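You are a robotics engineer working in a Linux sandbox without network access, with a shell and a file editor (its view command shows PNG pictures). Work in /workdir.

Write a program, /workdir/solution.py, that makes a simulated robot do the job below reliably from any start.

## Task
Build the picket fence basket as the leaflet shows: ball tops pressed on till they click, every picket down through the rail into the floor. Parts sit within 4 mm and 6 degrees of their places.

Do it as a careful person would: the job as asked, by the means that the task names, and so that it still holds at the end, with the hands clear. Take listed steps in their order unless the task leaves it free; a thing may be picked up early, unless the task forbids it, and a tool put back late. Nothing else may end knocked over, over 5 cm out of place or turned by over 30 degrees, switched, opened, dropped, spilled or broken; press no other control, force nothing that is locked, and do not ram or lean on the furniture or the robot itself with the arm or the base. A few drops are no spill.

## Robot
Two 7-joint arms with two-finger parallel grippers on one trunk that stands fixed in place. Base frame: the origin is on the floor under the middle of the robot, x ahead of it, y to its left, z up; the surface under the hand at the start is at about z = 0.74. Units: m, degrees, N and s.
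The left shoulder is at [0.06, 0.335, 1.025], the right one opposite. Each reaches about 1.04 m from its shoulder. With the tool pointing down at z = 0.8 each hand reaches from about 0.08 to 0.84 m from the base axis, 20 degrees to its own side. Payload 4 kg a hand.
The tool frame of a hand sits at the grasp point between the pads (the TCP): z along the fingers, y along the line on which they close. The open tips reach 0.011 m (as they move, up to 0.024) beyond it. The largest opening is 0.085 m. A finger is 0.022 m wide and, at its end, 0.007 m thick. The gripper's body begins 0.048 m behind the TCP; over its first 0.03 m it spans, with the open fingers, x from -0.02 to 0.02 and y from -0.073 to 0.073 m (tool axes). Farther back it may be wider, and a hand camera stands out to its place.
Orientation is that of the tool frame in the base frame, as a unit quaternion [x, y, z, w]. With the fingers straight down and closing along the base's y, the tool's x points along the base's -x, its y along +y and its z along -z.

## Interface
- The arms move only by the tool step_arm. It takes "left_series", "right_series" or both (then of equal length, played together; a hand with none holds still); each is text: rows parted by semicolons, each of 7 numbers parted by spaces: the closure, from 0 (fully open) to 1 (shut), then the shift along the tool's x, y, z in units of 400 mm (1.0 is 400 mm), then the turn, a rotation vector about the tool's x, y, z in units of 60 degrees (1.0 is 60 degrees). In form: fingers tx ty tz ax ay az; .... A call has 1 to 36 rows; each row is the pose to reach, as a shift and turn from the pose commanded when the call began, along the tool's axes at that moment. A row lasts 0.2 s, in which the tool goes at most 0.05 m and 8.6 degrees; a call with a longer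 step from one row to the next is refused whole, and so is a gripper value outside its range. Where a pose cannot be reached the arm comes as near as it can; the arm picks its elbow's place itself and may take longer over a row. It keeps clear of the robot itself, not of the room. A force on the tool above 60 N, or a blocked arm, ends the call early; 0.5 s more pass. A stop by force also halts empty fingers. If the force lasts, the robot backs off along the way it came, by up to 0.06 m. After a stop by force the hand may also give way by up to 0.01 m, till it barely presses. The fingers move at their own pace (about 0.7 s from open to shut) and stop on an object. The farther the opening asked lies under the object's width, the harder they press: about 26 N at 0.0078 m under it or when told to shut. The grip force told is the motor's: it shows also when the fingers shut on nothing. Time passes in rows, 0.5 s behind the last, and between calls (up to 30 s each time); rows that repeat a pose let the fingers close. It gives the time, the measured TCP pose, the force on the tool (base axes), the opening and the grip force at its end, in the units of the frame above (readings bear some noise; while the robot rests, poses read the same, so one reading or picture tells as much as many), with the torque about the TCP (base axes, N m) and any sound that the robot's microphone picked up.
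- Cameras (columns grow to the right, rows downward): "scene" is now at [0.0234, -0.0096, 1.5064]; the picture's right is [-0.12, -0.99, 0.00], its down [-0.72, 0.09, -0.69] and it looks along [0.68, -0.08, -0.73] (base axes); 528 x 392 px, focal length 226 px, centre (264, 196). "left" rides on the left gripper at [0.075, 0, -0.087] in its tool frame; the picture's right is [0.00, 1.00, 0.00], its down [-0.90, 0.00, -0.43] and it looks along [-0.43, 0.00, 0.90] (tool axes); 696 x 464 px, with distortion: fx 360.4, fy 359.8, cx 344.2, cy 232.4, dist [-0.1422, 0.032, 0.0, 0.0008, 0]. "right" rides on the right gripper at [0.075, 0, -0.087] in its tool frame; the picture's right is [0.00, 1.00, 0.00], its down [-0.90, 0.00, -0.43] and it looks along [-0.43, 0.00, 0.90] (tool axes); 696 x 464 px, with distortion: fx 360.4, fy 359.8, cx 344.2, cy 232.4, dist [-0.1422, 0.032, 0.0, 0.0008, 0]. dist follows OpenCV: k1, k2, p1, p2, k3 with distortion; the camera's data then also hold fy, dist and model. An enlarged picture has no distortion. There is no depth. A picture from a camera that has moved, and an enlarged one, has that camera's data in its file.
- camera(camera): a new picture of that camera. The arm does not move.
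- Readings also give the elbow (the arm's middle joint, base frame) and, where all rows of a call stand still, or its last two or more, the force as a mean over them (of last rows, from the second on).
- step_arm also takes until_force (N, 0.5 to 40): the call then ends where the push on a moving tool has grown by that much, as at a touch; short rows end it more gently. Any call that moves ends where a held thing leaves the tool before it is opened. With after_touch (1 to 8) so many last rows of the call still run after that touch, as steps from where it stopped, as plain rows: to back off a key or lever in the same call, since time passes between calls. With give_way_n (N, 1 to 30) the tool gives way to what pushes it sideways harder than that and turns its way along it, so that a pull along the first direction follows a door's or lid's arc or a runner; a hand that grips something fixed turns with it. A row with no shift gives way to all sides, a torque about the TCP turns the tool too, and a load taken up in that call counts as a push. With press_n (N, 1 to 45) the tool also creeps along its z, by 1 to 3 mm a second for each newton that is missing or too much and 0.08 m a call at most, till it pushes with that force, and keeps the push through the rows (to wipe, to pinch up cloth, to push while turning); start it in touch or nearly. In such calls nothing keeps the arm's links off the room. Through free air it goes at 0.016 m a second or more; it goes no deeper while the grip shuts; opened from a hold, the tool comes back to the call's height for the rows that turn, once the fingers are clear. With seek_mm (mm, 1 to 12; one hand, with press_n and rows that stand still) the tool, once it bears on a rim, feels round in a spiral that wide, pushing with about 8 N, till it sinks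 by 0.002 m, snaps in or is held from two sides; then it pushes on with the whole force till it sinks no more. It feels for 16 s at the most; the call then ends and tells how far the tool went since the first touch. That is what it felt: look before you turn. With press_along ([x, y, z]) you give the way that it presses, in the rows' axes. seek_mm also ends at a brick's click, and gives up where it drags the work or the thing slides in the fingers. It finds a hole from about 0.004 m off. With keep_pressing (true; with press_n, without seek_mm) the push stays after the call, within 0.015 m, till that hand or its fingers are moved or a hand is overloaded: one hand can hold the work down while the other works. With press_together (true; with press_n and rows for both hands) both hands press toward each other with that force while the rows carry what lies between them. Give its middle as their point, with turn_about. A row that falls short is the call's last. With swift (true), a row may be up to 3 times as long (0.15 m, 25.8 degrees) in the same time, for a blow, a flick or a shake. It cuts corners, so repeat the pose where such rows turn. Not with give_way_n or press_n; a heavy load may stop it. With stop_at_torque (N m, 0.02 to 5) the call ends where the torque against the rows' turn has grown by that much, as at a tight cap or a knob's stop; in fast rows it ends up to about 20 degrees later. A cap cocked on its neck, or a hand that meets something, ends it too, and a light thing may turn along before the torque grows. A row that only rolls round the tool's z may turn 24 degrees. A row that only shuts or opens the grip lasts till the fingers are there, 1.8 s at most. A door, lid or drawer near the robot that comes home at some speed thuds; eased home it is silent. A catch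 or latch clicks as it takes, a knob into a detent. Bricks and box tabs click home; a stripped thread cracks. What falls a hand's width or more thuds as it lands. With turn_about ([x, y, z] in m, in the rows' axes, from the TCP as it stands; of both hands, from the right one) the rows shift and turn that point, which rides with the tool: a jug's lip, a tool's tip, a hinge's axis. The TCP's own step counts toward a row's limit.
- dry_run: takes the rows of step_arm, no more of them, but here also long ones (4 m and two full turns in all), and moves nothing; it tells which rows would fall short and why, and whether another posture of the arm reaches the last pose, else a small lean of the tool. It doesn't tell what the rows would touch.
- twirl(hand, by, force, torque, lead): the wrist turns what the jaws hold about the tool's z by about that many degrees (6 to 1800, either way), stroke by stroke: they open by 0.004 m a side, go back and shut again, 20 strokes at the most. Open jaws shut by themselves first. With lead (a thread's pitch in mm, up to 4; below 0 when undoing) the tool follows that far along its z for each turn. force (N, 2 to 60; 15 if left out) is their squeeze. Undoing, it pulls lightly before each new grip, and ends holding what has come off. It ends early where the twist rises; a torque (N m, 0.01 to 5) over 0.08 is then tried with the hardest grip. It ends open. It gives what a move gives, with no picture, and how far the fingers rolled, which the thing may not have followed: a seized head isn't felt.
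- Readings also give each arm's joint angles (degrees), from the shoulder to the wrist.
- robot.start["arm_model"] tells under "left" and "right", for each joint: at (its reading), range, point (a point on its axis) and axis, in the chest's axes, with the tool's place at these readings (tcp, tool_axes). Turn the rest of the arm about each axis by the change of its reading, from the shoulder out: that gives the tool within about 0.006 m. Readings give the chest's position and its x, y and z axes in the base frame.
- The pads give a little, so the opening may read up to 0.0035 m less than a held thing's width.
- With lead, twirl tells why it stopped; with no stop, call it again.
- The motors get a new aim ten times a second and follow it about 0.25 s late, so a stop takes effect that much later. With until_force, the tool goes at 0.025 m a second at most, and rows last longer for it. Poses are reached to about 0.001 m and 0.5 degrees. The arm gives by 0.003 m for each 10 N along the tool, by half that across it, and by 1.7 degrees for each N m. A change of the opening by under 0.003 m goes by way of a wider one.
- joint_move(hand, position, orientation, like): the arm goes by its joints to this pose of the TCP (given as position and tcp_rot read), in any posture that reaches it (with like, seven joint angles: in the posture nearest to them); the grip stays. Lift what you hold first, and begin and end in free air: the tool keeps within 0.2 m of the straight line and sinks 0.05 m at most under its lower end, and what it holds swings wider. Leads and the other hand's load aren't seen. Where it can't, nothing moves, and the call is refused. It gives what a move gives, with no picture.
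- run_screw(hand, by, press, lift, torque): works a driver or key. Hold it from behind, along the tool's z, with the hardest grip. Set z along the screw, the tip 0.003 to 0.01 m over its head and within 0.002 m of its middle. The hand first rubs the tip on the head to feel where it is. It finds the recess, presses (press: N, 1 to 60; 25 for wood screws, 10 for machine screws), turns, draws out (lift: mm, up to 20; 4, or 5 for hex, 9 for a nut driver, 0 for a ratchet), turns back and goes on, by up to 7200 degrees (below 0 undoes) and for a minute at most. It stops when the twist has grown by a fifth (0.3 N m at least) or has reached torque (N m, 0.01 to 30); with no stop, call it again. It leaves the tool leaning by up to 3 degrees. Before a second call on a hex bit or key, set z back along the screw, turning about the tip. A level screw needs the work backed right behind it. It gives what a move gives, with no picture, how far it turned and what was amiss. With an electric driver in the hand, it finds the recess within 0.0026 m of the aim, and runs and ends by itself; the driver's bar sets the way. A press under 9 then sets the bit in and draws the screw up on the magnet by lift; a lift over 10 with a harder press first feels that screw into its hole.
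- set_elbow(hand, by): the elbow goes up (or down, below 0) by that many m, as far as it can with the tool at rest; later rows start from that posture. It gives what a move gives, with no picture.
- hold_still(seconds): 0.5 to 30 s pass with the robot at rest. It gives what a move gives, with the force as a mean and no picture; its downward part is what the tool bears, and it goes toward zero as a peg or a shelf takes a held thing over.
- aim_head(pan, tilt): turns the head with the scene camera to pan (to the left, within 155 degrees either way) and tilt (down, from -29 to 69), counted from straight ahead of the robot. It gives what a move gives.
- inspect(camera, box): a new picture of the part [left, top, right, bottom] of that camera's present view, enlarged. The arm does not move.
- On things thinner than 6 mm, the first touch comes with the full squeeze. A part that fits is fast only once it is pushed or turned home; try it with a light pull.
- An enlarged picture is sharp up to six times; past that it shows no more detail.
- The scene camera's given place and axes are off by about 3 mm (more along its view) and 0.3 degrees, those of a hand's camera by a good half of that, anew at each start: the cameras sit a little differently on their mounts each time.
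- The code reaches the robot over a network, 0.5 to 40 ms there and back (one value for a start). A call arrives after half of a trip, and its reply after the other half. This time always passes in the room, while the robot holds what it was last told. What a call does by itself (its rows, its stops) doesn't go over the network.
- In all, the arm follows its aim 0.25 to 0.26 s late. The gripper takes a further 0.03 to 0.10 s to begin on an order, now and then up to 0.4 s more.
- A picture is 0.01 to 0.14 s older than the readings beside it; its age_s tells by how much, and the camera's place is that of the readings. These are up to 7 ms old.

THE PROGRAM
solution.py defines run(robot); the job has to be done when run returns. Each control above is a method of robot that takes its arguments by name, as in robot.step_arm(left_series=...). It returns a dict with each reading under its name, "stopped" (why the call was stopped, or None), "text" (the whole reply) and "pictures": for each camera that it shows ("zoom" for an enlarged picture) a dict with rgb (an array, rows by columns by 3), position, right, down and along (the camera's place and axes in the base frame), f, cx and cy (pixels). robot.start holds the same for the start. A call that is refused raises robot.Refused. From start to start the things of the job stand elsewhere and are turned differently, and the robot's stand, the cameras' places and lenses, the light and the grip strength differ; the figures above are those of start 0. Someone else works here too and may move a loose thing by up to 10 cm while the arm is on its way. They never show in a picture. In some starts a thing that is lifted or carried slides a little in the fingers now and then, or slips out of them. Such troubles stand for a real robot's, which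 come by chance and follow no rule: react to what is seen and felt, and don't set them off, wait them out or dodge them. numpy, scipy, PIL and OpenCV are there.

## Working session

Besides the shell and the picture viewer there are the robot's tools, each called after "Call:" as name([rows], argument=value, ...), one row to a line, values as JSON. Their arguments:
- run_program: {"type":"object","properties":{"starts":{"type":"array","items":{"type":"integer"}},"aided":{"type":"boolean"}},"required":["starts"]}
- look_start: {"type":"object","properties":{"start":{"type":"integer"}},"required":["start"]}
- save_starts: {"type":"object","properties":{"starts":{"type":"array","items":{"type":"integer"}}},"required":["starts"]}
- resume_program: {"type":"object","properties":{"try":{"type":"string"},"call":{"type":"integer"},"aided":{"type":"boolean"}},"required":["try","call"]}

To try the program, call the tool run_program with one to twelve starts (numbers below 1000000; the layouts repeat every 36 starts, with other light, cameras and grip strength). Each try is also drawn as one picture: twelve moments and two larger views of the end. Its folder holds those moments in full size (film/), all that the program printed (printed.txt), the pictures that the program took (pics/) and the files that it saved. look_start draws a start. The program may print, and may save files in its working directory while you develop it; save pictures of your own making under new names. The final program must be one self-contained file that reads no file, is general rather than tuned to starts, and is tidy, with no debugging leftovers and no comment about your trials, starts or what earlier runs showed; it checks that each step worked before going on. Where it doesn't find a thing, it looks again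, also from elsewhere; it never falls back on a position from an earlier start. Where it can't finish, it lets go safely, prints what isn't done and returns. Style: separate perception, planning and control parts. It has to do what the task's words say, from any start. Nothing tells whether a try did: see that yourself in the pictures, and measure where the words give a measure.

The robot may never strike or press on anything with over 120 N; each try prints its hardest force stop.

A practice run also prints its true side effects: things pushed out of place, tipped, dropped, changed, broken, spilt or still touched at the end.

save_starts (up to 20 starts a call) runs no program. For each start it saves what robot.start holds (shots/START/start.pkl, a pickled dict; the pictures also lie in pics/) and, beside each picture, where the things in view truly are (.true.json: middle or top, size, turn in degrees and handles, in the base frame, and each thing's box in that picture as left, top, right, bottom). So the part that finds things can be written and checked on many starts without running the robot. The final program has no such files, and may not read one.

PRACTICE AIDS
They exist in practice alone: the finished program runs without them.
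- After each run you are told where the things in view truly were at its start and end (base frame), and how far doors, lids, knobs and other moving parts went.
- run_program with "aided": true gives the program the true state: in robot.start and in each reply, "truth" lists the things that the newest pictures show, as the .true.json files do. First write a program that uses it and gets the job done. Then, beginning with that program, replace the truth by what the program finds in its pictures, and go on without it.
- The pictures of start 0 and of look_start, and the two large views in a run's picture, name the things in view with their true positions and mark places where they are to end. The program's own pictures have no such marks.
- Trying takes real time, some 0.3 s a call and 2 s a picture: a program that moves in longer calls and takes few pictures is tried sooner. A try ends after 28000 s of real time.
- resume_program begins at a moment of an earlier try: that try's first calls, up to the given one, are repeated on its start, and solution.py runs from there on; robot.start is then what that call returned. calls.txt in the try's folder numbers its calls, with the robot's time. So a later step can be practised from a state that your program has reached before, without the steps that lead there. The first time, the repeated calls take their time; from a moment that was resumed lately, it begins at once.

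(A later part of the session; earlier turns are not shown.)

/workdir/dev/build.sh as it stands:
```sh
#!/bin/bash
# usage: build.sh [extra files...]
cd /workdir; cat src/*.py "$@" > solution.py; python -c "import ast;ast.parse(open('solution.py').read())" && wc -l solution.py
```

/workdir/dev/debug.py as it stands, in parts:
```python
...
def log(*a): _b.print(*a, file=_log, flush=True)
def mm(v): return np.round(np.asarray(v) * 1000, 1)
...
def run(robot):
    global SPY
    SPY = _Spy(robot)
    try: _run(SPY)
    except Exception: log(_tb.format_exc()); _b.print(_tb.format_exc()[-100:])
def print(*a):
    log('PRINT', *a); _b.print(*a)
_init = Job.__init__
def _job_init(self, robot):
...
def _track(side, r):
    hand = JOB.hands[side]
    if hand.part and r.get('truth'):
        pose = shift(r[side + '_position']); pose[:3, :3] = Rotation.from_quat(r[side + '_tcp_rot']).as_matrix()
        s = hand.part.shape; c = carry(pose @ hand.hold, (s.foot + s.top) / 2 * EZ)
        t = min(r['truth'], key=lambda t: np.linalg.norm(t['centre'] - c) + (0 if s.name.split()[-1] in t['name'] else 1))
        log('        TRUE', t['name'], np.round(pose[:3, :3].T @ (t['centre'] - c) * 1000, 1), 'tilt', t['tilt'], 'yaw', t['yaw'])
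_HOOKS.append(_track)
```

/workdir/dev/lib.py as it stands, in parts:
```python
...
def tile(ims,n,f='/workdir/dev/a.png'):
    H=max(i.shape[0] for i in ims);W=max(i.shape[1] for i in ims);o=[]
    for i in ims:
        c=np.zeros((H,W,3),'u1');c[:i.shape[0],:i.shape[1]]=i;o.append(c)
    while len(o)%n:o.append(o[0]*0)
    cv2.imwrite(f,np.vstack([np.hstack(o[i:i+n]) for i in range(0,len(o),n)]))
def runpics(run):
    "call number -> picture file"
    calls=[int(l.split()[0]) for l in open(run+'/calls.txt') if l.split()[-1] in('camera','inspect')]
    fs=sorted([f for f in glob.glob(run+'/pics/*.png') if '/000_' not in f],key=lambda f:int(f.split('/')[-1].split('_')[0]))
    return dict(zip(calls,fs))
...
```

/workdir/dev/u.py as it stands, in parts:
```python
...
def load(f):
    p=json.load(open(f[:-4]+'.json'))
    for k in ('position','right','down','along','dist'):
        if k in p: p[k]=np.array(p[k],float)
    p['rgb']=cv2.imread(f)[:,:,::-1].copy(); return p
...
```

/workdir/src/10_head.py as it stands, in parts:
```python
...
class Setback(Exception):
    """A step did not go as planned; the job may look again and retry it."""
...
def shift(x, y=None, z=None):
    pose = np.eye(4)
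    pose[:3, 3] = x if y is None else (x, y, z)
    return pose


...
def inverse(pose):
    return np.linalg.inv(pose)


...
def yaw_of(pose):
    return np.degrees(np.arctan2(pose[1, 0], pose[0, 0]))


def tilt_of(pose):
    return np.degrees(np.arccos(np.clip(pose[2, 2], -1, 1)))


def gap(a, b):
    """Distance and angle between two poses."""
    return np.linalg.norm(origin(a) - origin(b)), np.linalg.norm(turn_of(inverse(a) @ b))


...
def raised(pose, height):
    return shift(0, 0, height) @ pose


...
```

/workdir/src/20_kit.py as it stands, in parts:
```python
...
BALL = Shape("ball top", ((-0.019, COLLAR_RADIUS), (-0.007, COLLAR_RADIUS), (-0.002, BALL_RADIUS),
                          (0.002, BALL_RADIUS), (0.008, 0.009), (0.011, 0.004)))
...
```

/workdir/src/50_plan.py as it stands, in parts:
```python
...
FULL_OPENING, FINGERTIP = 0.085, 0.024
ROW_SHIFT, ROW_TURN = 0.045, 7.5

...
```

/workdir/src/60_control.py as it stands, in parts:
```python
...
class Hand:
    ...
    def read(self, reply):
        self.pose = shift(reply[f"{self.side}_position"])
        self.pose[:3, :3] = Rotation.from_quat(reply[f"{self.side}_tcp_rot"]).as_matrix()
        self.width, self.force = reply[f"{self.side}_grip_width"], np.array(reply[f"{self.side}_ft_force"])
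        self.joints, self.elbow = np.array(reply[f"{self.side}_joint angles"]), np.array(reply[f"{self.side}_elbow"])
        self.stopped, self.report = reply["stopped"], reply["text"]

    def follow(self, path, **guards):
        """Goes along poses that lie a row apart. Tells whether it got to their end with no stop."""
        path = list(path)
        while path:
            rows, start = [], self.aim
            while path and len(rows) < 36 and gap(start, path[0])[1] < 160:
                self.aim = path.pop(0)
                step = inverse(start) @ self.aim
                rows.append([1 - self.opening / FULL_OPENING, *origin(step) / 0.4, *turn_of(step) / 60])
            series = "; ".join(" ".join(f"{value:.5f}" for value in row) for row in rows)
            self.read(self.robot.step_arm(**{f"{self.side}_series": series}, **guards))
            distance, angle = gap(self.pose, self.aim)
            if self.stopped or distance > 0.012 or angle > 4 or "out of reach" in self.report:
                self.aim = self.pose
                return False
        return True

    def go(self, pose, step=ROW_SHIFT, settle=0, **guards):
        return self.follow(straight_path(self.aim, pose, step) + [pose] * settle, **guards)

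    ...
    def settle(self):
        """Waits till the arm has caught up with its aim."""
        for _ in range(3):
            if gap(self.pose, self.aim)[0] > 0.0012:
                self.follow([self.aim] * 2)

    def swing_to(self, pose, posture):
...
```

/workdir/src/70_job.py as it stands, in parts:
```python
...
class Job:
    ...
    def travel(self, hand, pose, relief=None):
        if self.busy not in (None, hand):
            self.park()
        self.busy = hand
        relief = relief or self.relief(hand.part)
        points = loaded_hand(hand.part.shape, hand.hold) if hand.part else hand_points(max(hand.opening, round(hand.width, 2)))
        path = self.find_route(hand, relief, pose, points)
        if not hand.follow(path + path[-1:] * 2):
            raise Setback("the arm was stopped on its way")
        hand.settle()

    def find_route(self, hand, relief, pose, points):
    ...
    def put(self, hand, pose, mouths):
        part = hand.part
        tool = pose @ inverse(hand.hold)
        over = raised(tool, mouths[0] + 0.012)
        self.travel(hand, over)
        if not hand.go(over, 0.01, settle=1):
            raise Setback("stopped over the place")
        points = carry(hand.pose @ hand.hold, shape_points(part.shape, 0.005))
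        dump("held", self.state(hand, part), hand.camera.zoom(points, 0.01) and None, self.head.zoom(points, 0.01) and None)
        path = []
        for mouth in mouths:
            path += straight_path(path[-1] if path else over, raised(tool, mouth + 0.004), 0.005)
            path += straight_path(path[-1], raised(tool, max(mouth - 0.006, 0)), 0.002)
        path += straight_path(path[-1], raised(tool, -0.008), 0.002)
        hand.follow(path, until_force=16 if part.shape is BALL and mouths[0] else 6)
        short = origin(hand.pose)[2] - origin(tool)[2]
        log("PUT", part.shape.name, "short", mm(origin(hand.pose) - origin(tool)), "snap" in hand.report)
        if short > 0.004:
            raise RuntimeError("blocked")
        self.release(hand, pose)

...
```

View /workdir/runs/012_start12/film.png

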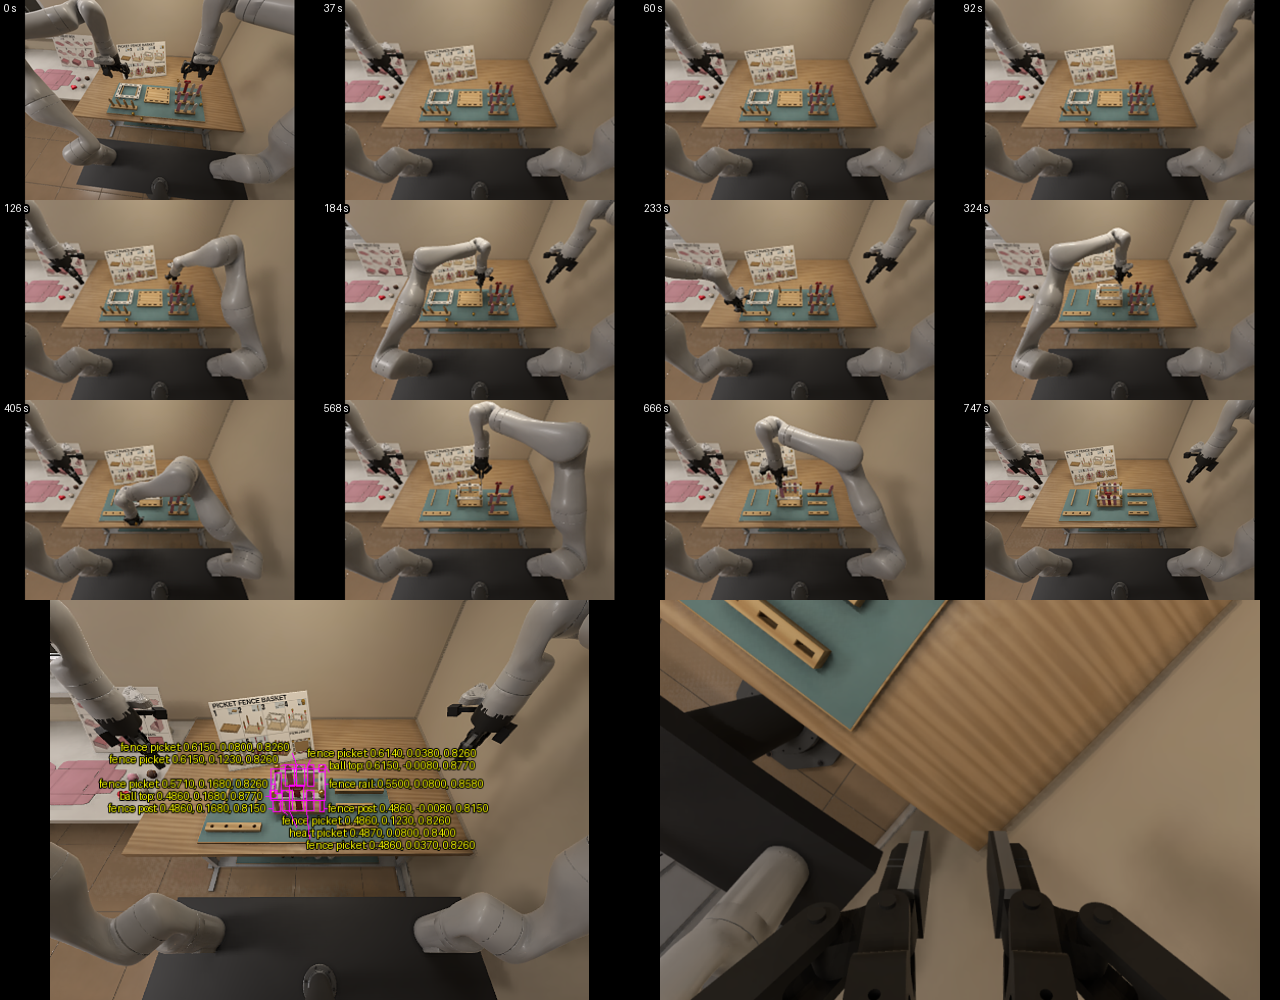

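```bash
cd /workdir && cat > dev/t_held0.py <<'E'
exec(open('/workdir/dev/lib.py').read())
run='runs/012_start12'
P=runpics(run)
ims=[]
fs=sorted(glob.glob(run+'/*_held.pkl'))
print([ (f[-12:-9],pickle.load(open(f,'rb'))[0]['shape']) for f in fs])
for i in (1,5,6,10,15,19):
    n=int(fs[i][-12:-9])
    ims+= [cv2.resize(cv2.imread(P[n-1]),(480,320)),cv2.resize(cv2.imread(P[n]),(480,356))]
tile(ims,4)
print(cv2.imread(P[n-1]).shape,cv2.imread(P[n]).shape)
E
python dev/t_held0.py; cat dev/u.py
```

```text
[('094', 'ball top'), ('118', 'post'), ('137', 'post'), ('156', 'post'), ('173', 'post'), ('188', 'rail'), ('208', 'ball top'), ('226', 'ball top'), ('250', 'ball top'), ('270', 'ball top'), ('289', 'picket'), ('309', 'picket'), ('326', 'picket'), ('342', 'picket'), ('361', 'picket'), ('381', 'picket'), ('401', 'picket'), ('421', 'picket'), ('441', 'picket'), ('461', 'heart picket')]
(460, 696, 3) (392, 528, 3)
import json,cv2,numpy as np
def load(f):
    p=json.load(open(f[:-4]+'.json'))
    for k in ('position','right','down','along','dist'):
        if k in p: p[k]=np.array(p[k],float)
    p['rgb']=cv2.imread(f)[:,:,::-1].copy(); return p
def project(pic,P):
    d=np.asarray(P,float)-pic['position']; z=d@pic['along']; x=d@pic['right']/z; y=d@pic['down']/z
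    if 'dist' in pic:
        k1,k2,p1,p2,k3=pic['dist']; r2=x*x+y*y; k=1+k1*r2+k2*r2*r2+k3*r2**3
        x,y=x*k+2*p1*x*y+p2*(r2+2*x*x),y*k+p1*(r2+2*y*y)+2*p2*x*y
    return np.stack([pic['cx']+pic['f']*x,pic['cy']+pic.get('fy',pic['f'])*y],-1)
def ortho(pic,o,a,b,ra,rb,res,grid=10,gain=1):
    A=np.arange(ra[0],ra[1],res);B=np.arange(rb[0],rb[1],res)
    P=np.array(o)+(A[None,:,None]*np.array(a)+B[:,None,None]*np.array(b))/1000
    uv=project(pic,P).astype('f4')-0.5
    im=cv2.remap(pic['rgb'][:,:,::-1].copy(),uv[...,0],uv[...,1],cv2.INTER_CUBIC)
    im=np.clip(im*float(gain),0,255).astype('u1')
    ov=im.copy()
    for g in range(int(np.ceil(ra[0]/grid))*grid,int(ra[1]),grid):
        x=int(round((g-ra[0])/res)); cv2.line(ov,(x,0),(x,9999),(0,255,0),1)
    for g in range(int(np.ceil(rb[0]/grid))*grid,int(rb[1]),grid):
        x=int(round((g-rb[0])/res)); cv2.line(ov,(0,x),(9999,x),(0,255,0),1)
    im=cv2.addWeighted(im,.75,ov,.25,0)
    for g in range(int(np.ceil(ra[0]/grid/2))*grid*2,int(ra[1]),grid*2): cv2.putText(im,str(g),(int((g-ra[0])/res),10),0,.35,(0,255,255))
    for g in range(int(np.ceil(rb[0]/grid))*grid,int(rb[1]),grid): cv2.putText(im,str(g),(0,int((g-rb[0])/res)),0,.35,(0,255,255))
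    return im
import glob,pickle
def shots(run):
    F,S=pickle.load(open(run+'/shots.pkl','rb'))
    fs=[f for f in sorted(glob.glob(run+'/pics/*.png')) if '/000_' not in f]
    out=[]
    for (tag,side,p,R,meta),f in zip(S,fs):
        pic=load(f); out.append((tag,side,p,R,pic))
    return F,out,[load(f) for f in fs[len(S):]]
```

View /workdir/dev/a.png

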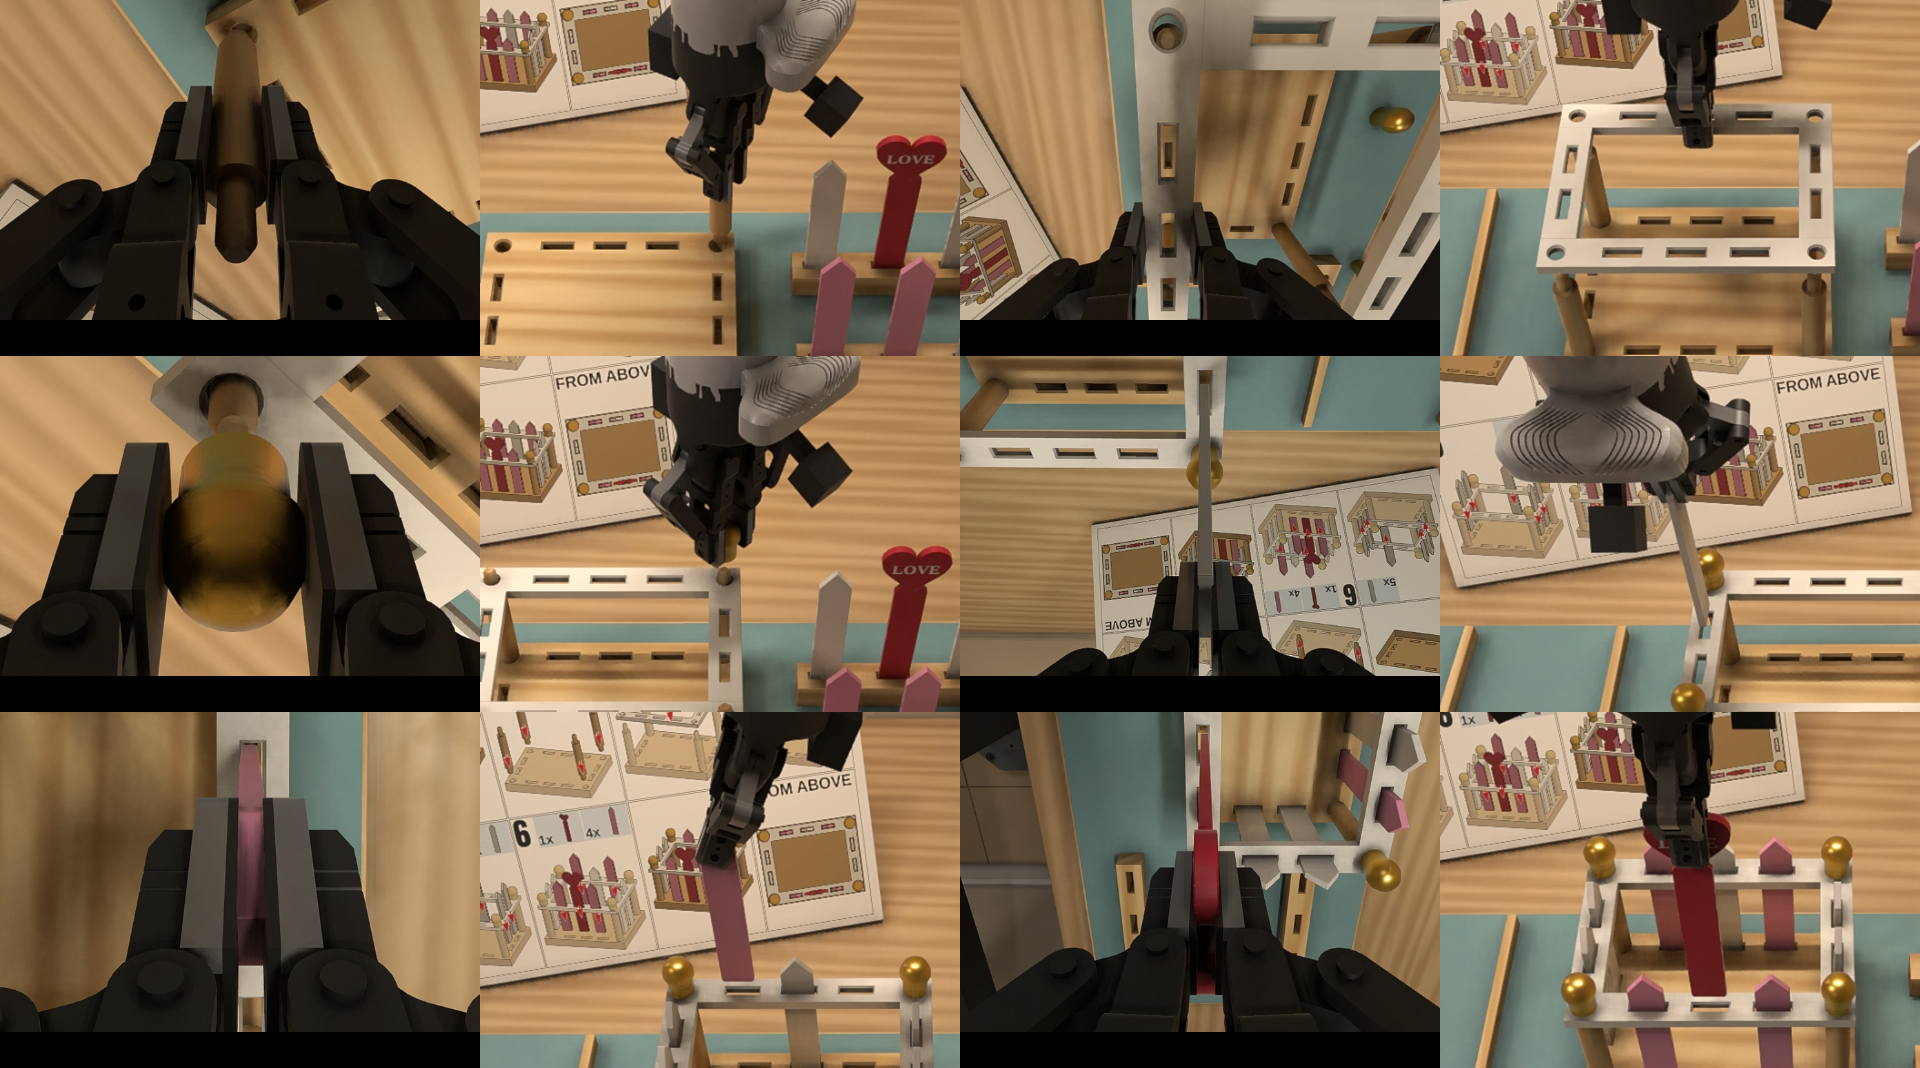

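```bash
cd /workdir && python - <<'E'
import re
p='src/60_control.py'; s=open(p).read()
s=s.replace('''            if self.stopped or distance > 0.012 or angle > 4 or "out of reach" in self.report:
                self.aim = self.pose
                return False
        return True
''','''            if self.stopped or distance > 0.012 or angle > 4 or "out of reach" in self.report:
                self.aim = self.pose
                return False
        return True
''')
s=s.replace('''        path = list(path)
        while path:
            rows, start = [], self.aim
''','''        path = list(path)
        if np.linalg.norm(self.force) < 3 and len(path) > 1:
            self.aim = self.pose
        while path:
            rows, start = [], self.aim
''')
s=s.replace('''        for _ in range(3):
            if gap(self.pose, self.aim)[0] > 0.0012:
                self.follow([self.aim] * 2)
''','''        for _ in range(2):
            if gap(self.pose, self.aim)[0] > 0.0007:
                self.follow([self.aim] * 2)
''')
open(p,'w').write(s)
p='src/50_plan.py'; s=open(p).read()
s=s.replace("ROW_SHIFT, ROW_TURN = 0.045, 7.5","ROW_SHIFT, ROW_TURN = 0.040, 7.2")
open(p,'w').write(s)
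p='src/70_job.py'; s=open(p).read()
s=s.replace('''        if not hand.follow(path + path[-1:] * 2):
            raise Setback("the arm was stopped on its way")
        hand.settle()
''','''        if not hand.follow(path + path[-1:] * 2):
            raise Setback("the arm was stopped on its way")
''')
s=s.replace('''        self.travel(hand, over)
        if not hand.go(over, 0.01, settle=1):
            raise Setback("stopped over the place")
''','''        self.travel(hand, raised(over, 0.02))
        tool = pose @ inverse(hand.hold)
        over = raised(tool, mouths[0] + 0.012)
        if not hand.go(over, 0.01, settle=1):
            raise Setback("stopped over the place")
        tool = pose @ inverse(hand.hold)
''')
open(p,'w').write(s)
p='dev/debug.py'; s=open(p).read()
s=s.replace('''        log('        TRUE', t['name'], np.round(pose[:3, :3].T @ (t['centre'] - c) * 1000, 1), 'tilt', t['tilt'], 'yaw', t['yaw'])
''','''        d = pose[:3, :3].T @ (t['centre'] - c)
        if np.linalg.norm(d) < 0.06 or s is not BALL:
            log('        TRUE', t['name'], mm(d), 'base', mm(t['centre'] - c), 'tilt', t['tilt'], 'yaw', t['yaw'], 'model', round(tilt_of(pose @ hand.hold), 1), round(yaw_of(pose @ hand.hold), 1))
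        if CHEAT and 0.002 < np.linalg.norm(d) < 0.04:
            log('SLIDE', s.name, mm(d), t['tilt']); hand.hold = shift(d * (1, 0, 1)) @ hand.hold
CHEAT = False
''')
s=s.replace('''    except Exception: log(_tb.format_exc()); _b.print(_tb.format_exc()[-100:])
''','''    except Exception:
        log(_tb.format_exc()); _b.print(_tb.format_exc()[-100:])
        SPY.camera(camera='scene'); SPY.camera(camera='left'); SPY.camera(camera='right')
''')
open(p,'w').write(s)
E
echo "CHEAT = True" > dev/cheat.py; dev/build.sh dev/debug.py dev/cheat.py
```

```text
1431 solution.py
```

Call:
run_program(starts=[0,1,3,4,5,6,7,8,9,10,11,20], aided=true)

```text
start 0: the program ran to its end; ended at 529 s after 274 calls; force stops 0; side effects: pf white is still touched; picture: runs/013_start0/film.png
truly, at the start (base frame, m): fence rail middle [0.62, 0.23, 0.77], turned -90.0 degrees; fence post middle [0.46, 0.311, 0.813], turned -90.0 degrees; fence post middle [0.46, 0.257, 0.813], turned -90.0 degrees; fence post middle [0.46, 0.203, 0.813], turned -90.0 degrees; fence post middle [0.46, 0.149, 0.813], turned -90.0 degrees; fence picket middle [0.552, -0.245, 0.822], turned -90.0 degrees; heart picket middle [0.641, -0.245, 0.836], turned -90.0 degrees; fence picket middle [0.462, -0.19, 0.822], turned -90.0 degrees; fence picket middle [0.552, -0.19, 0.822], turned -90.0 degrees; fence picket middle [0.642, -0.19, 0.822], turned -90.0 degrees; fence picket middle [0.642, -0.355, 0.822], turned -90.0 degrees; fence picket middle [0.462, -0.3, 0.822], turned -90.0 degrees; fence picket middle [0.552, -0.3, 0.822], turned -90.0 degrees; fence picket middle [0.642, -0.3, 0.822], turned -90.0 degrees; fence picket middle [0.462, -0.245, 0.822], turned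 -90.0 degrees; ball top middle [0.59, -0.226, 0.767], turned 97.0 degrees
truly, at the end (base frame, m): fence rail middle [0.6, -0.02, 0.858], turned -90.0 degrees; fence post middle [0.664, -0.108, 0.815], turned -92.0 degrees; fence post middle [0.664, 0.068, 0.815], turned -90.0 degrees; fence post middle [0.536, -0.108, 0.815], turned -108.0 degrees; fence post middle [0.536, 0.068, 0.815], turned -89.0 degrees; fence picket middle [0.55, -0.245, 0.822], turned -90.0 degrees; heart picket middle [0.64, -0.245, 0.836], turned -90.0 degrees; fence picket middle [0.463, -0.19, 0.822], turned -90.0 degrees; fence picket middle [0.55, -0.19, 0.822], turned -90.0 degrees; fence picket middle [0.64, -0.19, 0.822], turned -90.0 degrees; fence picket middle [0.64, -0.355, 0.822], turned -90.0 degrees; fence picket middle [0.664, -0.02, 0.826], turned -90.0 degrees; fence picket middle [0.579, 0.068, 0.826], turned 0.0 degrees; fence picket middle [0.622, -0.107, 0.838], turned 0.0 degrees; fence picket middle [0.621, 0.068, 0.826], turned -180.0 degrees; ball top middle [0.664, 0.068, 0.877], turned 106.0 degrees
^^^
  File "solution.py", line 1277, in put
    raise RuntimeError("blocked")
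RuntimeError: blocked

start 1: the program ran to its end; ended at 87 s after 47 calls; force stops 0; side effects: none; picture: runs/013_start1/film.png
truly, at the start (base frame, m): fence rail middle [0.57, 0.33, 0.77], turned -90.0 degrees; fence post middle [0.41, 0.411, 0.813], turned -90.0 degrees; fence post middle [0.41, 0.357, 0.813], turned -90.0 degrees; fence post middle [0.41, 0.303, 0.813], turned -90.0 degrees; fence post middle [0.41, 0.249, 0.813], turned -90.0 degrees; fence picket middle [0.502, -0.145, 0.822], turned -90.0 degrees; heart picket middle [0.591, -0.145, 0.836], turned -90.0 degrees; fence picket middle [0.412, -0.09, 0.822], turned -90.0 degrees; fence picket middle [0.502, -0.09, 0.822], turned -90.0 degrees; fence picket middle [0.592, -0.09, 0.822], turned -90.0 degrees; fence picket middle [0.592, -0.255, 0.822], turned -90.0 degrees; fence picket middle [0.412, -0.2, 0.822], turned -90.0 degrees; fence picket middle [0.502, -0.2, 0.822], turned -90.0 degrees; fence picket middle [0.592, -0.2, 0.822], turned -90.0 degrees; fence picket middle [0.412, -0.145, 0.822], turned -90.0 degrees; ball top middle [0.374, 0.137, 0.767], turned 121.0 degrees
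truly, at the end (base frame, m): fence rail middle [0.57, 0.33, 0.77], turned -90.0 degrees; fence post middle [0.41, 0.411, 0.813], turned -90.0 degrees; fence post middle [0.41, 0.357, 0.813], turned -90.0 degrees; fence post middle [0.41, 0.303, 0.813], turned -90.0 degrees; fence post middle [0.41, 0.249, 0.813], turned -90.0 degrees; fence picket middle [0.502, -0.145, 0.822], turned -90.0 degrees; heart picket middle [0.591, -0.145, 0.836], turned -90.0 degrees; fence picket middle [0.412, -0.09, 0.822], turned -90.0 degrees; fence picket middle [0.502, -0.09, 0.822], turned -90.0 degrees; fence picket middle [0.592, -0.09, 0.822], turned -90.0 degrees; fence picket middle [0.592, -0.255, 0.822], turned -90.0 degrees; fence picket middle [0.412, -0.2, 0.822], turned -90.0 degrees; fence picket middle [0.502, -0.2, 0.822], turned -90.0 degrees; fence picket middle [0.592, -0.2, 0.822], turned -90.0 degrees; fence picket middle [0.412, -0.145, 0.822], turned -90.0 degrees; ball top middle [0.374, 0.137, 0.767], turned 121.0 degrees
 "solution.py", line 1316, in push_out
    raise Setback("no stroke")
<run_path>.Setback: no stroke

start 3: the program ran to its end; ended at 134 s after 71 calls; force stops 0; side effects: none; picture: runs/013_start3/film.png
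truly, at the start (base frame, m): fence rail middle [0.57, 0.28, 0.77], turned -90.0 degrees; fence post middle [0.41, 0.361, 0.813], turned -90.0 degrees; fence post middle [0.41, 0.307, 0.813], turned -90.0 degrees; fence post middle [0.41, 0.253, 0.813], turned -90.0 degrees; fence post middle [0.41, 0.199, 0.813], turned -90.0 degrees; fence picket middle [0.502, -0.195, 0.822], turned -90.0 degrees; heart picket middle [0.591, -0.195, 0.836], turned -90.0 degrees; fence picket middle [0.412, -0.14, 0.822], turned -90.0 degrees; fence picket middle [0.502, -0.14, 0.822], turned -90.0 degrees; fence picket middle [0.592, -0.14, 0.822], turned -90.0 degrees; fence picket middle [0.592, -0.305, 0.822], turned -90.0 degrees; fence picket middle [0.412, -0.25, 0.822], turned -90.0 degrees; fence picket middle [0.502, -0.25, 0.822], turned -90.0 degrees; fence picket middle [0.592, -0.25, 0.822], turned -90.0 degrees; fence picket middle [0.412, -0.195, 0.822], turned -90.0 degrees; ball top middle [0.332, 0.401, 0.755], turned -2.0 degrees
truly, at the end (base frame, m): fence rail middle [0.57, 0.28, 0.77], turned -90.0 degrees; fence post middle [0.41, 0.361, 0.813], turned -90.0 degrees; fence post middle [0.41, 0.307, 0.813], turned -90.0 degrees; fence post middle [0.41, 0.253, 0.813], turned -90.0 degrees; fence post middle [0.41, 0.199, 0.813], turned -90.0 degrees; fence picket middle [0.502, -0.195, 0.822], turned -90.0 degrees; heart picket middle [0.59, -0.195, 0.836], turned -90.0 degrees; fence picket middle [0.412, -0.14, 0.822], turned -90.0 degrees; fence picket middle [0.502, -0.14, 0.822], turned -90.0 degrees; fence picket middle [0.592, -0.14, 0.822], turned -90.0 degrees; fence picket middle [0.592, -0.305, 0.822], turned -90.0 degrees; fence picket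 middle [0.502, -0.25, 0.822], turned -90.0 degrees; fence picket middle [0.592, -0.25, 0.822], turned -90.0 degrees; fence picket middle [0.412, -0.195, 0.822], turned -90.0 degrees; ball top middle [0.332, 0.401, 0.755], turned -2.0 degrees; ball top middle [0.33, -0.151, 0.755], turned -135.0 degrees
 "solution.py", line 1316, in push_out
    raise Setback("no stroke")
<run_path>.Setback: no stroke

start 4: the program ran to its end; ended at 168 s after 84 calls; force stops 0; side effects: none; picture: runs/013_start4/film.png
truly, at the start (base frame, m): fence rail middle [0.47, 0.23, 0.77], turned -90.0 degrees; fence post middle [0.31, 0.311, 0.813], turned -90.0 degrees; fence post middle [0.31, 0.257, 0.813], turned -90.0 degrees; fence post middle [0.31, 0.203, 0.813], turned -90.0 degrees; fence post middle [0.31, 0.149, 0.813], turned -90.0 degrees; fence picket middle [0.402, -0.245, 0.822], turned -90.0 degrees; heart picket middle [0.491, -0.245, 0.836], turned -90.0 degrees; fence picket middle [0.312, -0.19, 0.822], turned -90.0 degrees; fence picket middle [0.402, -0.19, 0.822], turned -90.0 degrees; fence picket middle [0.492, -0.19, 0.822], turned -90.0 degrees; fence picket middle [0.492, -0.355, 0.822], turned -90.0 degrees; fence picket middle [0.312, -0.3, 0.822], turned -90.0 degrees; fence picket middle [0.402, -0.3, 0.822], turned -90.0 degrees; fence picket middle [0.492, -0.3, 0.822], turned -90.0 degrees; fence picket middle [0.312, -0.245, 0.822], turned -90.0 degrees; ball top middle [0.317, 0.017, 0.767], turned 38.0 degrees
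truly, at the end (base frame, m): fence rail middle [0.47, 0.23, 0.77], turned -90.0 degrees; fence post middle [0.31, 0.311, 0.813], turned -90.0 degrees; fence post middle [0.31, 0.257, 0.813], turned -90.0 degrees; fence post middle [0.31, 0.203, 0.813], turned -90.0 degrees; fence post middle [0.31, 0.149, 0.813], turned -90.0 degrees; fence picket middle [0.402, -0.245, 0.822], turned -90.0 degrees; heart picket middle [0.49, -0.245, 0.836], turned -90.0 degrees; fence picket middle [0.313, -0.189, 0.822], turned -90.0 degrees; fence picket middle [0.402, -0.19, 0.822], turned -90.0 degrees; fence picket middle [0.492, -0.19, 0.822], turned -90.0 degrees; fence picket middle [0.492, -0.355, 0.822], turned -90.0 degrees; fence picket middle [0.312, -0.3, 0.822], turned -90.0 degrees; fence picket middle [0.402, -0.3, 0.822], turned -90.0 degrees; fence picket middle [0.492, -0.3, 0.822], turned -90.0 degrees; fence picket middle [0.312, -0.245, 0.822], turned -90.0 degrees; ball top middle [0.317, 0.017, 0.767], turned 38.0 degrees
 "solution.py", line 1316, in push_out
    raise Setback("no stroke")
<run_path>.Setback: no stroke

start 5: the program ran to its end; ended at 595 s after 322 calls; force stops 0; side effects: none; picture: runs/013_start5/film.png
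truly, at the start (base frame, m): fence rail middle [0.62, 0.28, 0.77], turned -90.0 degrees; fence post middle [0.46, 0.361, 0.813], turned -90.0 degrees; fence post middle [0.46, 0.307, 0.813], turned -90.0 degrees; fence post middle [0.46, 0.253, 0.813], turned -90.0 degrees; fence post middle [0.46, 0.199, 0.813], turned -90.0 degrees; fence picket middle [0.552, -0.195, 0.822], turned -90.0 degrees; heart picket middle [0.641, -0.195, 0.836], turned -90.0 degrees; fence picket middle [0.462, -0.14, 0.822], turned -90.0 degrees; fence picket middle [0.552, -0.14, 0.822], turned -90.0 degrees; fence picket middle [0.642, -0.14, 0.822], turned -90.0 degrees; fence picket middle [0.642, -0.305, 0.822], turned -90.0 degrees; fence picket middle [0.462, -0.25, 0.822], turned -90.0 degrees; fence picket middle [0.552, -0.25, 0.822], turned -90.0 degrees; fence picket middle [0.642, -0.25, 0.822], turned -90.0 degrees; fence picket middle [0.462, -0.195, 0.822], turned -90.0 degrees; ball top middle [0.455, -0.085, 0.767], turned 157.0 degrees
truly, at the end (base frame, m): fence rail middle [0.6, 0.03, 0.858], turned -90.0 degrees; fence post middle [0.536, 0.119, 0.815], turned -120.0 degrees; fence post middle [0.536, -0.057, 0.815], turned -120.0 degrees; fence post middle [0.664, 0.119, 0.815], turned -90.0 degrees; fence post middle [0.665, -0.057, 0.815], turned -60.0 degrees; fence picket middle [0.537, 0.073, 0.826], turned -90.0 degrees; heart picket middle [0.536, 0.03, 0.84], turned -90.0 degrees; fence picket middle [0.664, -0.012, 0.826], turned -90.0 degrees; fence picket middle [0.665, 0.073, 0.826], turned -90.0 degrees; fence picket middle [0.58, -0.058, 0.826], turned 180.0 degrees; fence picket middle [0.536, -0.013, 0.826], turned -90.0 degrees;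 fence picket middle [0.665, 0.03, 0.826], turned -90.0 degrees; fence picket middle [0.579, 0.119, 0.826], turned -180.0 degrees; fence picket middle [0.622, -0.057, 0.826], turned 0.0 degrees; fence picket middle [0.621, 0.119, 0.826], turned -180.0 degrees; ball top middle [0.536, 0.119, 0.877], turned 175.0 degrees

start 6: the program ran to its end; ended at 262 s after 122 calls; force stops 0; side effects: pf ball is still touched; picture: runs/013_start6/film.png
truly, at the start (base frame, m): fence rail middle [0.57, 0.23, 0.77], turned -90.0 degrees; fence post middle [0.41, 0.311, 0.813], turned -90.0 degrees; fence post middle [0.41, 0.257, 0.813], turned -90.0 degrees; fence post middle [0.41, 0.203, 0.813], turned -90.0 degrees; fence post middle [0.41, 0.149, 0.813], turned -90.0 degrees; fence picket middle [0.502, -0.245, 0.822], turned -90.0 degrees; heart picket middle [0.591, -0.245, 0.836], turned -90.0 degrees; fence picket middle [0.412, -0.19, 0.822], turned -90.0 degrees; fence picket middle [0.502, -0.19, 0.822], turned -90.0 degrees; fence picket middle [0.592, -0.19, 0.822], turned -90.0 degrees; fence picket middle [0.592, -0.355, 0.822], turned -90.0 degrees; fence picket middle [0.412, -0.3, 0.822], turned -90.0 degrees; fence picket middle [0.502, -0.3, 0.822], turned -90.0 degrees; fence picket middle [0.592, -0.3, 0.822], turned -90.0 degrees; fence picket middle [0.412, -0.245, 0.822], turned -90.0 degrees; ball top middle [0.391, -0.085, 0.767], turned 166.0 degrees
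truly, at the end (base frame, m): fence rail middle [0.57, 0.23, 0.77], turned -90.0 degrees; fence post middle [0.41, 0.311, 0.813], turned -90.0 degrees; fence post middle [0.41, 0.257, 0.813], turned -90.0 degrees; fence post middle [0.41, 0.203, 0.813], turned -90.0 degrees; fence post middle [0.41, 0.149, 0.813], turned -90.0 degrees; fence picket middle [0.502, -0.245, 0.822], turned -90.0 degrees; heart picket middle [0.59, -0.245, 0.836], turned -90.0 degrees; fence picket middle [0.412, -0.19, 0.822], turned -90.0 degrees; fence picket middle [0.502, -0.19, 0.822], turned -90.0 degrees; fence picket middle [0.592, -0.19, 0.822], turned -90.0 degrees; fence picket middle [0.591, -0.354, 0.822], turned -90.0 degrees; fence picket middle [0.412, -0.3, 0.822], turned -90.0 degrees; fence picket middle [0.502, -0.3, 0.822], turned -90.0 degrees; fence picket middle [0.592, -0.3, 0.822], turned -90.0 degrees; fence picket middle [0.412, -0.245, 0.822], turned -90.0 degrees; ball top middle [0.391, -0.085, 0.767], turned 166.0 degrees
^^^
  File "solution.py", line 1277, in put
    raise RuntimeError("blocked")
RuntimeError: blocked

start 7: the program ran to its end; ended at 107 s after 47 calls; force stops 0; side effects: none; picture: runs/013_start7/film.png
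truly, at the start (base frame, m): fence rail middle [0.52, 0.28, 0.77], turned -90.0 degrees; fence post middle [0.36, 0.361, 0.813], turned -90.0 degrees; fence post middle [0.36, 0.307, 0.813], turned -90.0 degrees; fence post middle [0.36, 0.253, 0.813], turned -90.0 degrees; fence post middle [0.36, 0.199, 0.813], turned -90.0 degrees; fence picket middle [0.452, -0.195, 0.822], turned -90.0 degrees; heart picket middle [0.541, -0.195, 0.836], turned -90.0 degrees; fence picket middle [0.362, -0.14, 0.822], turned -90.0 degrees; fence picket middle [0.452, -0.14, 0.822], turned -90.0 degrees; fence picket middle [0.542, -0.14, 0.822], turned -90.0 degrees; fence picket middle [0.542, -0.305, 0.822], turned -90.0 degrees; fence picket middle [0.362, -0.25, 0.822], turned -90.0 degrees; fence picket middle [0.452, -0.25, 0.822], turned -90.0 degrees; fence picket middle [0.542, -0.25, 0.822], turned -90.0 degrees; fence picket middle [0.362, -0.195, 0.822], turned -90.0 degrees; ball top middle [0.378, 0.474, 0.751], turned -75.0 degrees
truly, at the end (base frame, m): fence rail middle [0.52, 0.28, 0.77], turned -90.0 degrees; fence post middle [0.36, 0.361, 0.813], turned -90.0 degrees; fence post middle [0.36, 0.307, 0.813], turned -90.0 degrees; fence post middle [0.36, 0.253, 0.813], turned -90.0 degrees; fence post middle [0.36, 0.199, 0.813], turned -90.0 degrees; fence picket middle [0.452, -0.195, 0.822], turned -90.0 degrees; heart picket middle [0.541, -0.195, 0.836], turned -90.0 degrees; fence picket middle [0.362, -0.14, 0.822], turned -90.0 degrees; fence picket middle [0.452, -0.14, 0.822], turned -90.0 degrees; fence picket middle [0.542, -0.14, 0.822], turned -90.0 degrees; fence picket middle [0.542, -0.305, 0.822], turned -90.0 degrees; fence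 picket middle [0.362, -0.25, 0.822], turned -90.0 degrees; fence picket middle [0.452, -0.25, 0.822], turned -90.0 degrees; fence picket middle [0.542, -0.25, 0.822], turned -90.0 degrees; fence picket middle [0.362, -0.195, 0.822], turned -90.0 degrees; ball top middle [0.378, 0.474, 0.751], turned -75.0 degrees
 "solution.py", line 1316, in push_out
    raise Setback("no stroke")
<run_path>.Setback: no stroke

start 8: the program ran to its end; ended at 560 s after 304 calls; force stops 0; side effects: none; picture: runs/013_start8/film.png
truly, at the start (base frame, m): fence rail middle [0.47, 0.28, 0.77], turned -90.0 degrees; fence post middle [0.31, 0.361, 0.813], turned -90.0 degrees; fence post middle [0.31, 0.307, 0.813], turned -90.0 degrees; fence post middle [0.31, 0.253, 0.813], turned -90.0 degrees; fence post middle [0.31, 0.199, 0.813], turned -90.0 degrees; fence picket middle [0.402, -0.195, 0.822], turned -90.0 degrees; heart picket middle [0.491, -0.195, 0.836], turned -90.0 degrees; fence picket middle [0.312, -0.14, 0.822], turned -90.0 degrees; fence picket middle [0.402, -0.14, 0.822], turned -90.0 degrees; fence picket middle [0.492, -0.14, 0.822], turned -90.0 degrees; fence picket middle [0.492, -0.305, 0.822], turned -90.0 degrees; fence picket middle [0.312, -0.25, 0.822], turned -90.0 degrees; fence picket middle [0.402, -0.25, 0.822], turned -90.0 degrees; fence picket middle [0.492, -0.25, 0.822], turned -90.0 degrees; fence picket middle [0.312, -0.195, 0.822], turned -90.0 degrees; ball top middle [0.236, -0.221, 0.755], turned 137.0 degrees
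truly, at the end (base frame, m): fence rail middle [0.45, 0.03, 0.858], turned -90.0 degrees; fence post middle [0.386, 0.118, 0.815], turned -122.0 degrees; fence post middle [0.386, -0.058, 0.815], turned -120.0 degrees; fence post middle [0.514, 0.118, 0.815], turned -75.0 degrees; fence post middle [0.514, -0.058, 0.815], turned -90.0 degrees; fence picket middle [0.514, -0.013, 0.826], turned -90.0 degrees; heart picket middle [0.49, -0.195, 0.836], turned -90.0 degrees; fence picket middle [0.386, 0.073, 0.826], turned -90.0 degrees; fence picket middle [0.514, 0.073, 0.826], turned -90.0 degrees; fence picket middle [0.429, -0.058, 0.826], turned 180.0 degrees; fence picket middle [0.328, -0.082, 0.754], turned -103.0 degrees; fence picket middle [0.514, 0.03, 0.826], turned -90.0 degrees; fence picket middle [0.429, 0.118, 0.826], turned 0.0 degrees; fence picket middle [0.471, -0.058, 0.826], turned 0.0 degrees; fence picket middle [0.472, 0.118, 0.826], turned 180.0 degrees; ball top middle [0.514, 0.118, 0.877], turned -164.0 degrees
 raise Setback("the arm was stopped on its way")
<run_path>.Setback: the arm was stopped on its way

start 9: the program ran to its end; ended at 152 s after 82 calls; force stops 0; side effects: pf post is still touched; picture: runs/013_start9/film.png
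truly, at the start (base frame, m): fence rail middle [0.62, 0.33, 0.77], turned -90.0 degrees; fence post middle [0.46, 0.411, 0.813], turned -90.0 degrees; fence post middle [0.46, 0.357, 0.813], turned -90.0 degrees; fence post middle [0.46, 0.303, 0.813], turned -90.0 degrees; fence post middle [0.46, 0.249, 0.813], turned -90.0 degrees; fence picket middle [0.552, -0.145, 0.822], turned -90.0 degrees; heart picket middle [0.641, -0.145, 0.836], turned -90.0 degrees; fence picket middle [0.462, -0.09, 0.822], turned -90.0 degrees; fence picket middle [0.552, -0.09, 0.822], turned -90.0 degrees; fence picket middle [0.642, -0.09, 0.822], turned -90.0 degrees; fence picket middle [0.642, -0.255, 0.822], turned -90.0 degrees; fence picket middle [0.462, -0.2, 0.822], turned -90.0 degrees; fence picket middle [0.552, -0.2, 0.822], turned -90.0 degrees; fence picket middle [0.642, -0.2, 0.822], turned -90.0 degrees; fence picket middle [0.462, -0.145, 0.822], turned -90.0 degrees; ball top middle [0.424, 0.481, 0.755], turned -96.0 degrees
truly, at the end (base frame, m): fence rail middle [0.62, 0.33, 0.77], turned -90.0 degrees; fence post middle [0.46, 0.411, 0.813], turned -90.0 degrees; fence post middle [0.46, 0.357, 0.813], turned -90.0 degrees; fence post middle [0.46, 0.303, 0.813], turned -90.0 degrees; fence post middle [0.665, -0.008, 0.826], turned -105.0 degrees; fence picket middle [0.552, -0.145, 0.822], turned -90.0 degrees; heart picket middle [0.64, -0.145, 0.836], turned -90.0 degrees; fence picket middle [0.462, -0.09, 0.822], turned -90.0 degrees; fence picket middle [0.552, -0.09, 0.822], turned -90.0 degrees; fence picket middle [0.642, -0.09, 0.822], turned -90.0 degrees; fence picket middle [0.642, -0.255, 0.822], turned -90.0 degrees; fence picket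 middle [0.462, -0.2, 0.822], turned -90.0 degrees; fence picket middle [0.552, -0.2, 0.822], turned -90.0 degrees; fence picket middle [0.642, -0.2, 0.822], turned -90.0 degrees; fence picket middle [0.462, -0.145, 0.822], turned -90.0 degrees; ball top middle [0.513, 0.424, 0.767], turned 164.0 degrees
^^^
  File "solution.py", line 1277, in put
    raise RuntimeError("blocked")
RuntimeError: blocked

start 10: the program ran to its end; ended at 460 s after 248 calls; force stops 0; side effects: none; picture: runs/013_start10/film.png
truly, at the start (base frame, m): fence rail middle [0.57, 0.33, 0.77], turned -90.0 degrees; fence post middle [0.41, 0.411, 0.813], turned -90.0 degrees; fence post middle [0.41, 0.357, 0.813], turned -90.0 degrees; fence post middle [0.41, 0.303, 0.813], turned -90.0 degrees; fence post middle [0.41, 0.249, 0.813], turned -90.0 degrees; fence picket middle [0.502, -0.145, 0.822], turned -90.0 degrees; heart picket middle [0.591, -0.145, 0.836], turned -90.0 degrees; fence picket middle [0.412, -0.09, 0.822], turned -90.0 degrees; fence picket middle [0.502, -0.09, 0.822], turned -90.0 degrees; fence picket middle [0.592, -0.09, 0.822], turned -90.0 degrees; fence picket middle [0.592, -0.255, 0.822], turned -90.0 degrees; fence picket middle [0.412, -0.2, 0.822], turned -90.0 degrees; fence picket middle [0.502, -0.2, 0.822], turned -90.0 degrees; fence picket middle [0.592, -0.2, 0.822], turned -90.0 degrees; fence picket middle [0.412, -0.145, 0.822], turned -90.0 degrees; ball top middle [0.33, 0.081, 0.755], turned 148.0 degrees
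truly, at the end (base frame, m): fence rail middle [0.55, 0.08, 0.858], turned -90.0 degrees; fence post middle [0.614, -0.008, 0.815], turned -103.0 degrees; fence post middle [0.486, 0.168, 0.815], turned -105.0 degrees; fence post middle [0.614, 0.168, 0.815], turned -90.0 degrees; fence post middle [0.486, -0.008, 0.815], turned -105.0 degrees; fence picket middle [0.5, -0.145, 0.822], turned -90.0 degrees; heart picket middle [0.59, -0.145, 0.836], turned -90.0 degrees; fence picket middle [0.407, -0.09, 0.822], turned -90.0 degrees; fence picket middle [0.5, -0.09, 0.822], turned -90.0 degrees; fence picket middle [0.572, -0.008, 0.826], turned 180.0 degrees; fence picket middle [0.614, 0.08, 0.826], turned -90.0 degrees; fence picket middle [0.572, 0.168, 0.826], turned 0.0 degrees; fence picket middle [0.529, -0.008, 0.826], turned 0.0 degrees; fence picket middle [0.53, 0.168, 0.826], turned -180.0 degrees; ball top middle [0.614, -0.008, 0.877], turned 178.0 degrees; ball top middle [0.614, 0.168, 0.877], turned -102.0 degrees
 raise Setback("the arm was stopped on its way")
<run_path>.Setback: the arm was stopped on its way

start 11: the program ran to its end; ended at 196 s after 101 calls; force stops 0; side effects: none; picture: runs/013_start11/film.png
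truly, at the start (base frame, m): fence rail middle [0.52, 0.23, 0.77], turned -90.0 degrees; fence post middle [0.36, 0.311, 0.813], turned -90.0 degrees; fence post middle [0.36, 0.257, 0.813], turned -90.0 degrees; fence post middle [0.36, 0.203, 0.813], turned -90.0 degrees; fence post middle [0.36, 0.149, 0.813], turned -90.0 degrees; fence picket middle [0.452, -0.245, 0.822], turned -90.0 degrees; heart picket middle [0.541, -0.245, 0.836], turned -90.0 degrees; fence picket middle [0.362, -0.19, 0.822], turned -90.0 degrees; fence picket middle [0.452, -0.19, 0.822], turned -90.0 degrees; fence picket middle [0.542, -0.19, 0.822], turned -90.0 degrees; fence picket middle [0.542, -0.355, 0.822], turned -90.0 degrees; fence picket middle [0.362, -0.3, 0.822], turned -90.0 degrees; fence picket middle [0.452, -0.3, 0.822], turned -90.0 degrees; fence picket middle [0.542, -0.3, 0.822], turned -90.0 degrees; fence picket middle [0.362, -0.245, 0.822], turned -90.0 degrees; ball top middle [0.582, -0.181, 0.767], turned 101.0 degrees
truly, at the end (base frame, m): fence rail middle [0.52, 0.23, 0.77], turned -90.0 degrees; fence post middle [0.36, 0.311, 0.813], turned -90.0 degrees; fence post middle [0.36, 0.257, 0.813], turned -90.0 degrees; fence post middle [0.36, 0.203, 0.813], turned -90.0 degrees; fence post middle [0.36, 0.149, 0.813], turned -90.0 degrees; fence picket middle [0.452, -0.245, 0.822], turned -90.0 degrees; heart picket middle [0.54, -0.245, 0.836], turned -90.0 degrees; fence picket middle [0.36, -0.191, 0.822], turned -90.0 degrees; fence picket middle [0.452, -0.19, 0.822], turned -90.0 degrees; fence picket middle [0.542, -0.19, 0.822], turned -90.0 degrees; fence picket middle [0.542, -0.355, 0.822], turned -90.0 degrees; fence picket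 middle [0.362, -0.3, 0.822], turned -90.0 degrees; fence picket middle [0.452, -0.3, 0.822], turned -90.0 degrees; fence picket middle [0.542, -0.3, 0.822], turned -90.0 degrees; fence picket middle [0.362, -0.245, 0.822], turned -90.0 degrees; ball top middle [0.582, -0.181, 0.767], turned 101.0 degrees
 "solution.py", line 1316, in push_out
    raise Setback("no stroke")
<run_path>.Setback: no stroke

start 20: the program ran to its end; ended at 367 s after 202 calls; force stops 0; side effects: none; picture: runs/013_start20/film.png
truly, at the start (base frame, m): fence rail middle [0.57, 0.38, 0.77], turned -90.0 degrees; fence post middle [0.41, 0.461, 0.813], turned -90.0 degrees; fence post middle [0.41, 0.407, 0.813], turned -90.0 degrees; fence post middle [0.41, 0.353, 0.813], turned -90.0 degrees; fence post middle [0.41, 0.299, 0.813], turned -90.0 degrees; fence picket middle [0.502, -0.095, 0.822], turned -90.0 degrees; heart picket middle [0.591, -0.095, 0.836], turned -90.0 degrees; fence picket middle [0.412, -0.04, 0.822], turned -90.0 degrees; fence picket middle [0.502, -0.04, 0.822], turned -90.0 degrees; fence picket middle [0.592, -0.04, 0.822], turned -90.0 degrees; fence picket middle [0.592, -0.205, 0.822], turned -90.0 degrees; fence picket middle [0.412, -0.15, 0.822], turned -90.0 degrees; fence picket middle [0.502, -0.15, 0.822], turned -90.0 degrees; fence picket middle [0.592, -0.15, 0.822], turned -90.0 degrees; fence picket middle [0.412, -0.095, 0.822], turned -90.0 degrees; ball top middle [0.375, -0.004, 0.767], turned 86.0 degrees
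truly, at the end (base frame, m): fence rail middle [0.55, 0.13, 0.858], turned -90.0 degrees; fence post middle [0.486, 0.218, 0.815], turned -120.0 degrees; fence post middle [0.614, 0.042, 0.815], turned -121.0 degrees; fence post middle [0.486, 0.042, 0.815], turned -120.0 degrees; fence post middle [0.614, 0.218, 0.815], turned -90.0 degrees; fence picket middle [0.502, -0.095, 0.822], turned -90.0 degrees; heart picket middle [0.59, -0.095, 0.836], turned -90.0 degrees; fence picket middle [0.412, -0.04, 0.822], turned -90.0 degrees; fence picket middle [0.502, -0.04, 0.822], turned -90.0 degrees; fence picket middle [0.592, -0.04, 0.822], turned -90.0 degrees; fence picket middle [0.592, -0.204, 0.822], turned -90.0 degrees; fence picket middle [0.412, -0.15, 0.822], turned -90.0 degrees; fence picket middle [0.502, -0.15, 0.822], turned -90.0 degrees; fence picket middle [0.592, -0.15, 0.822], turned -90.0 degrees; fence picket middle [0.412, -0.095, 0.822], turned -90.0 degrees; ball top middle [0.384, 0.092, 0.763], turned 153.0 degrees
 raise Setback("the arm was stopped on its way")
<run_path>.Setback: the arm was stopped on its way
```

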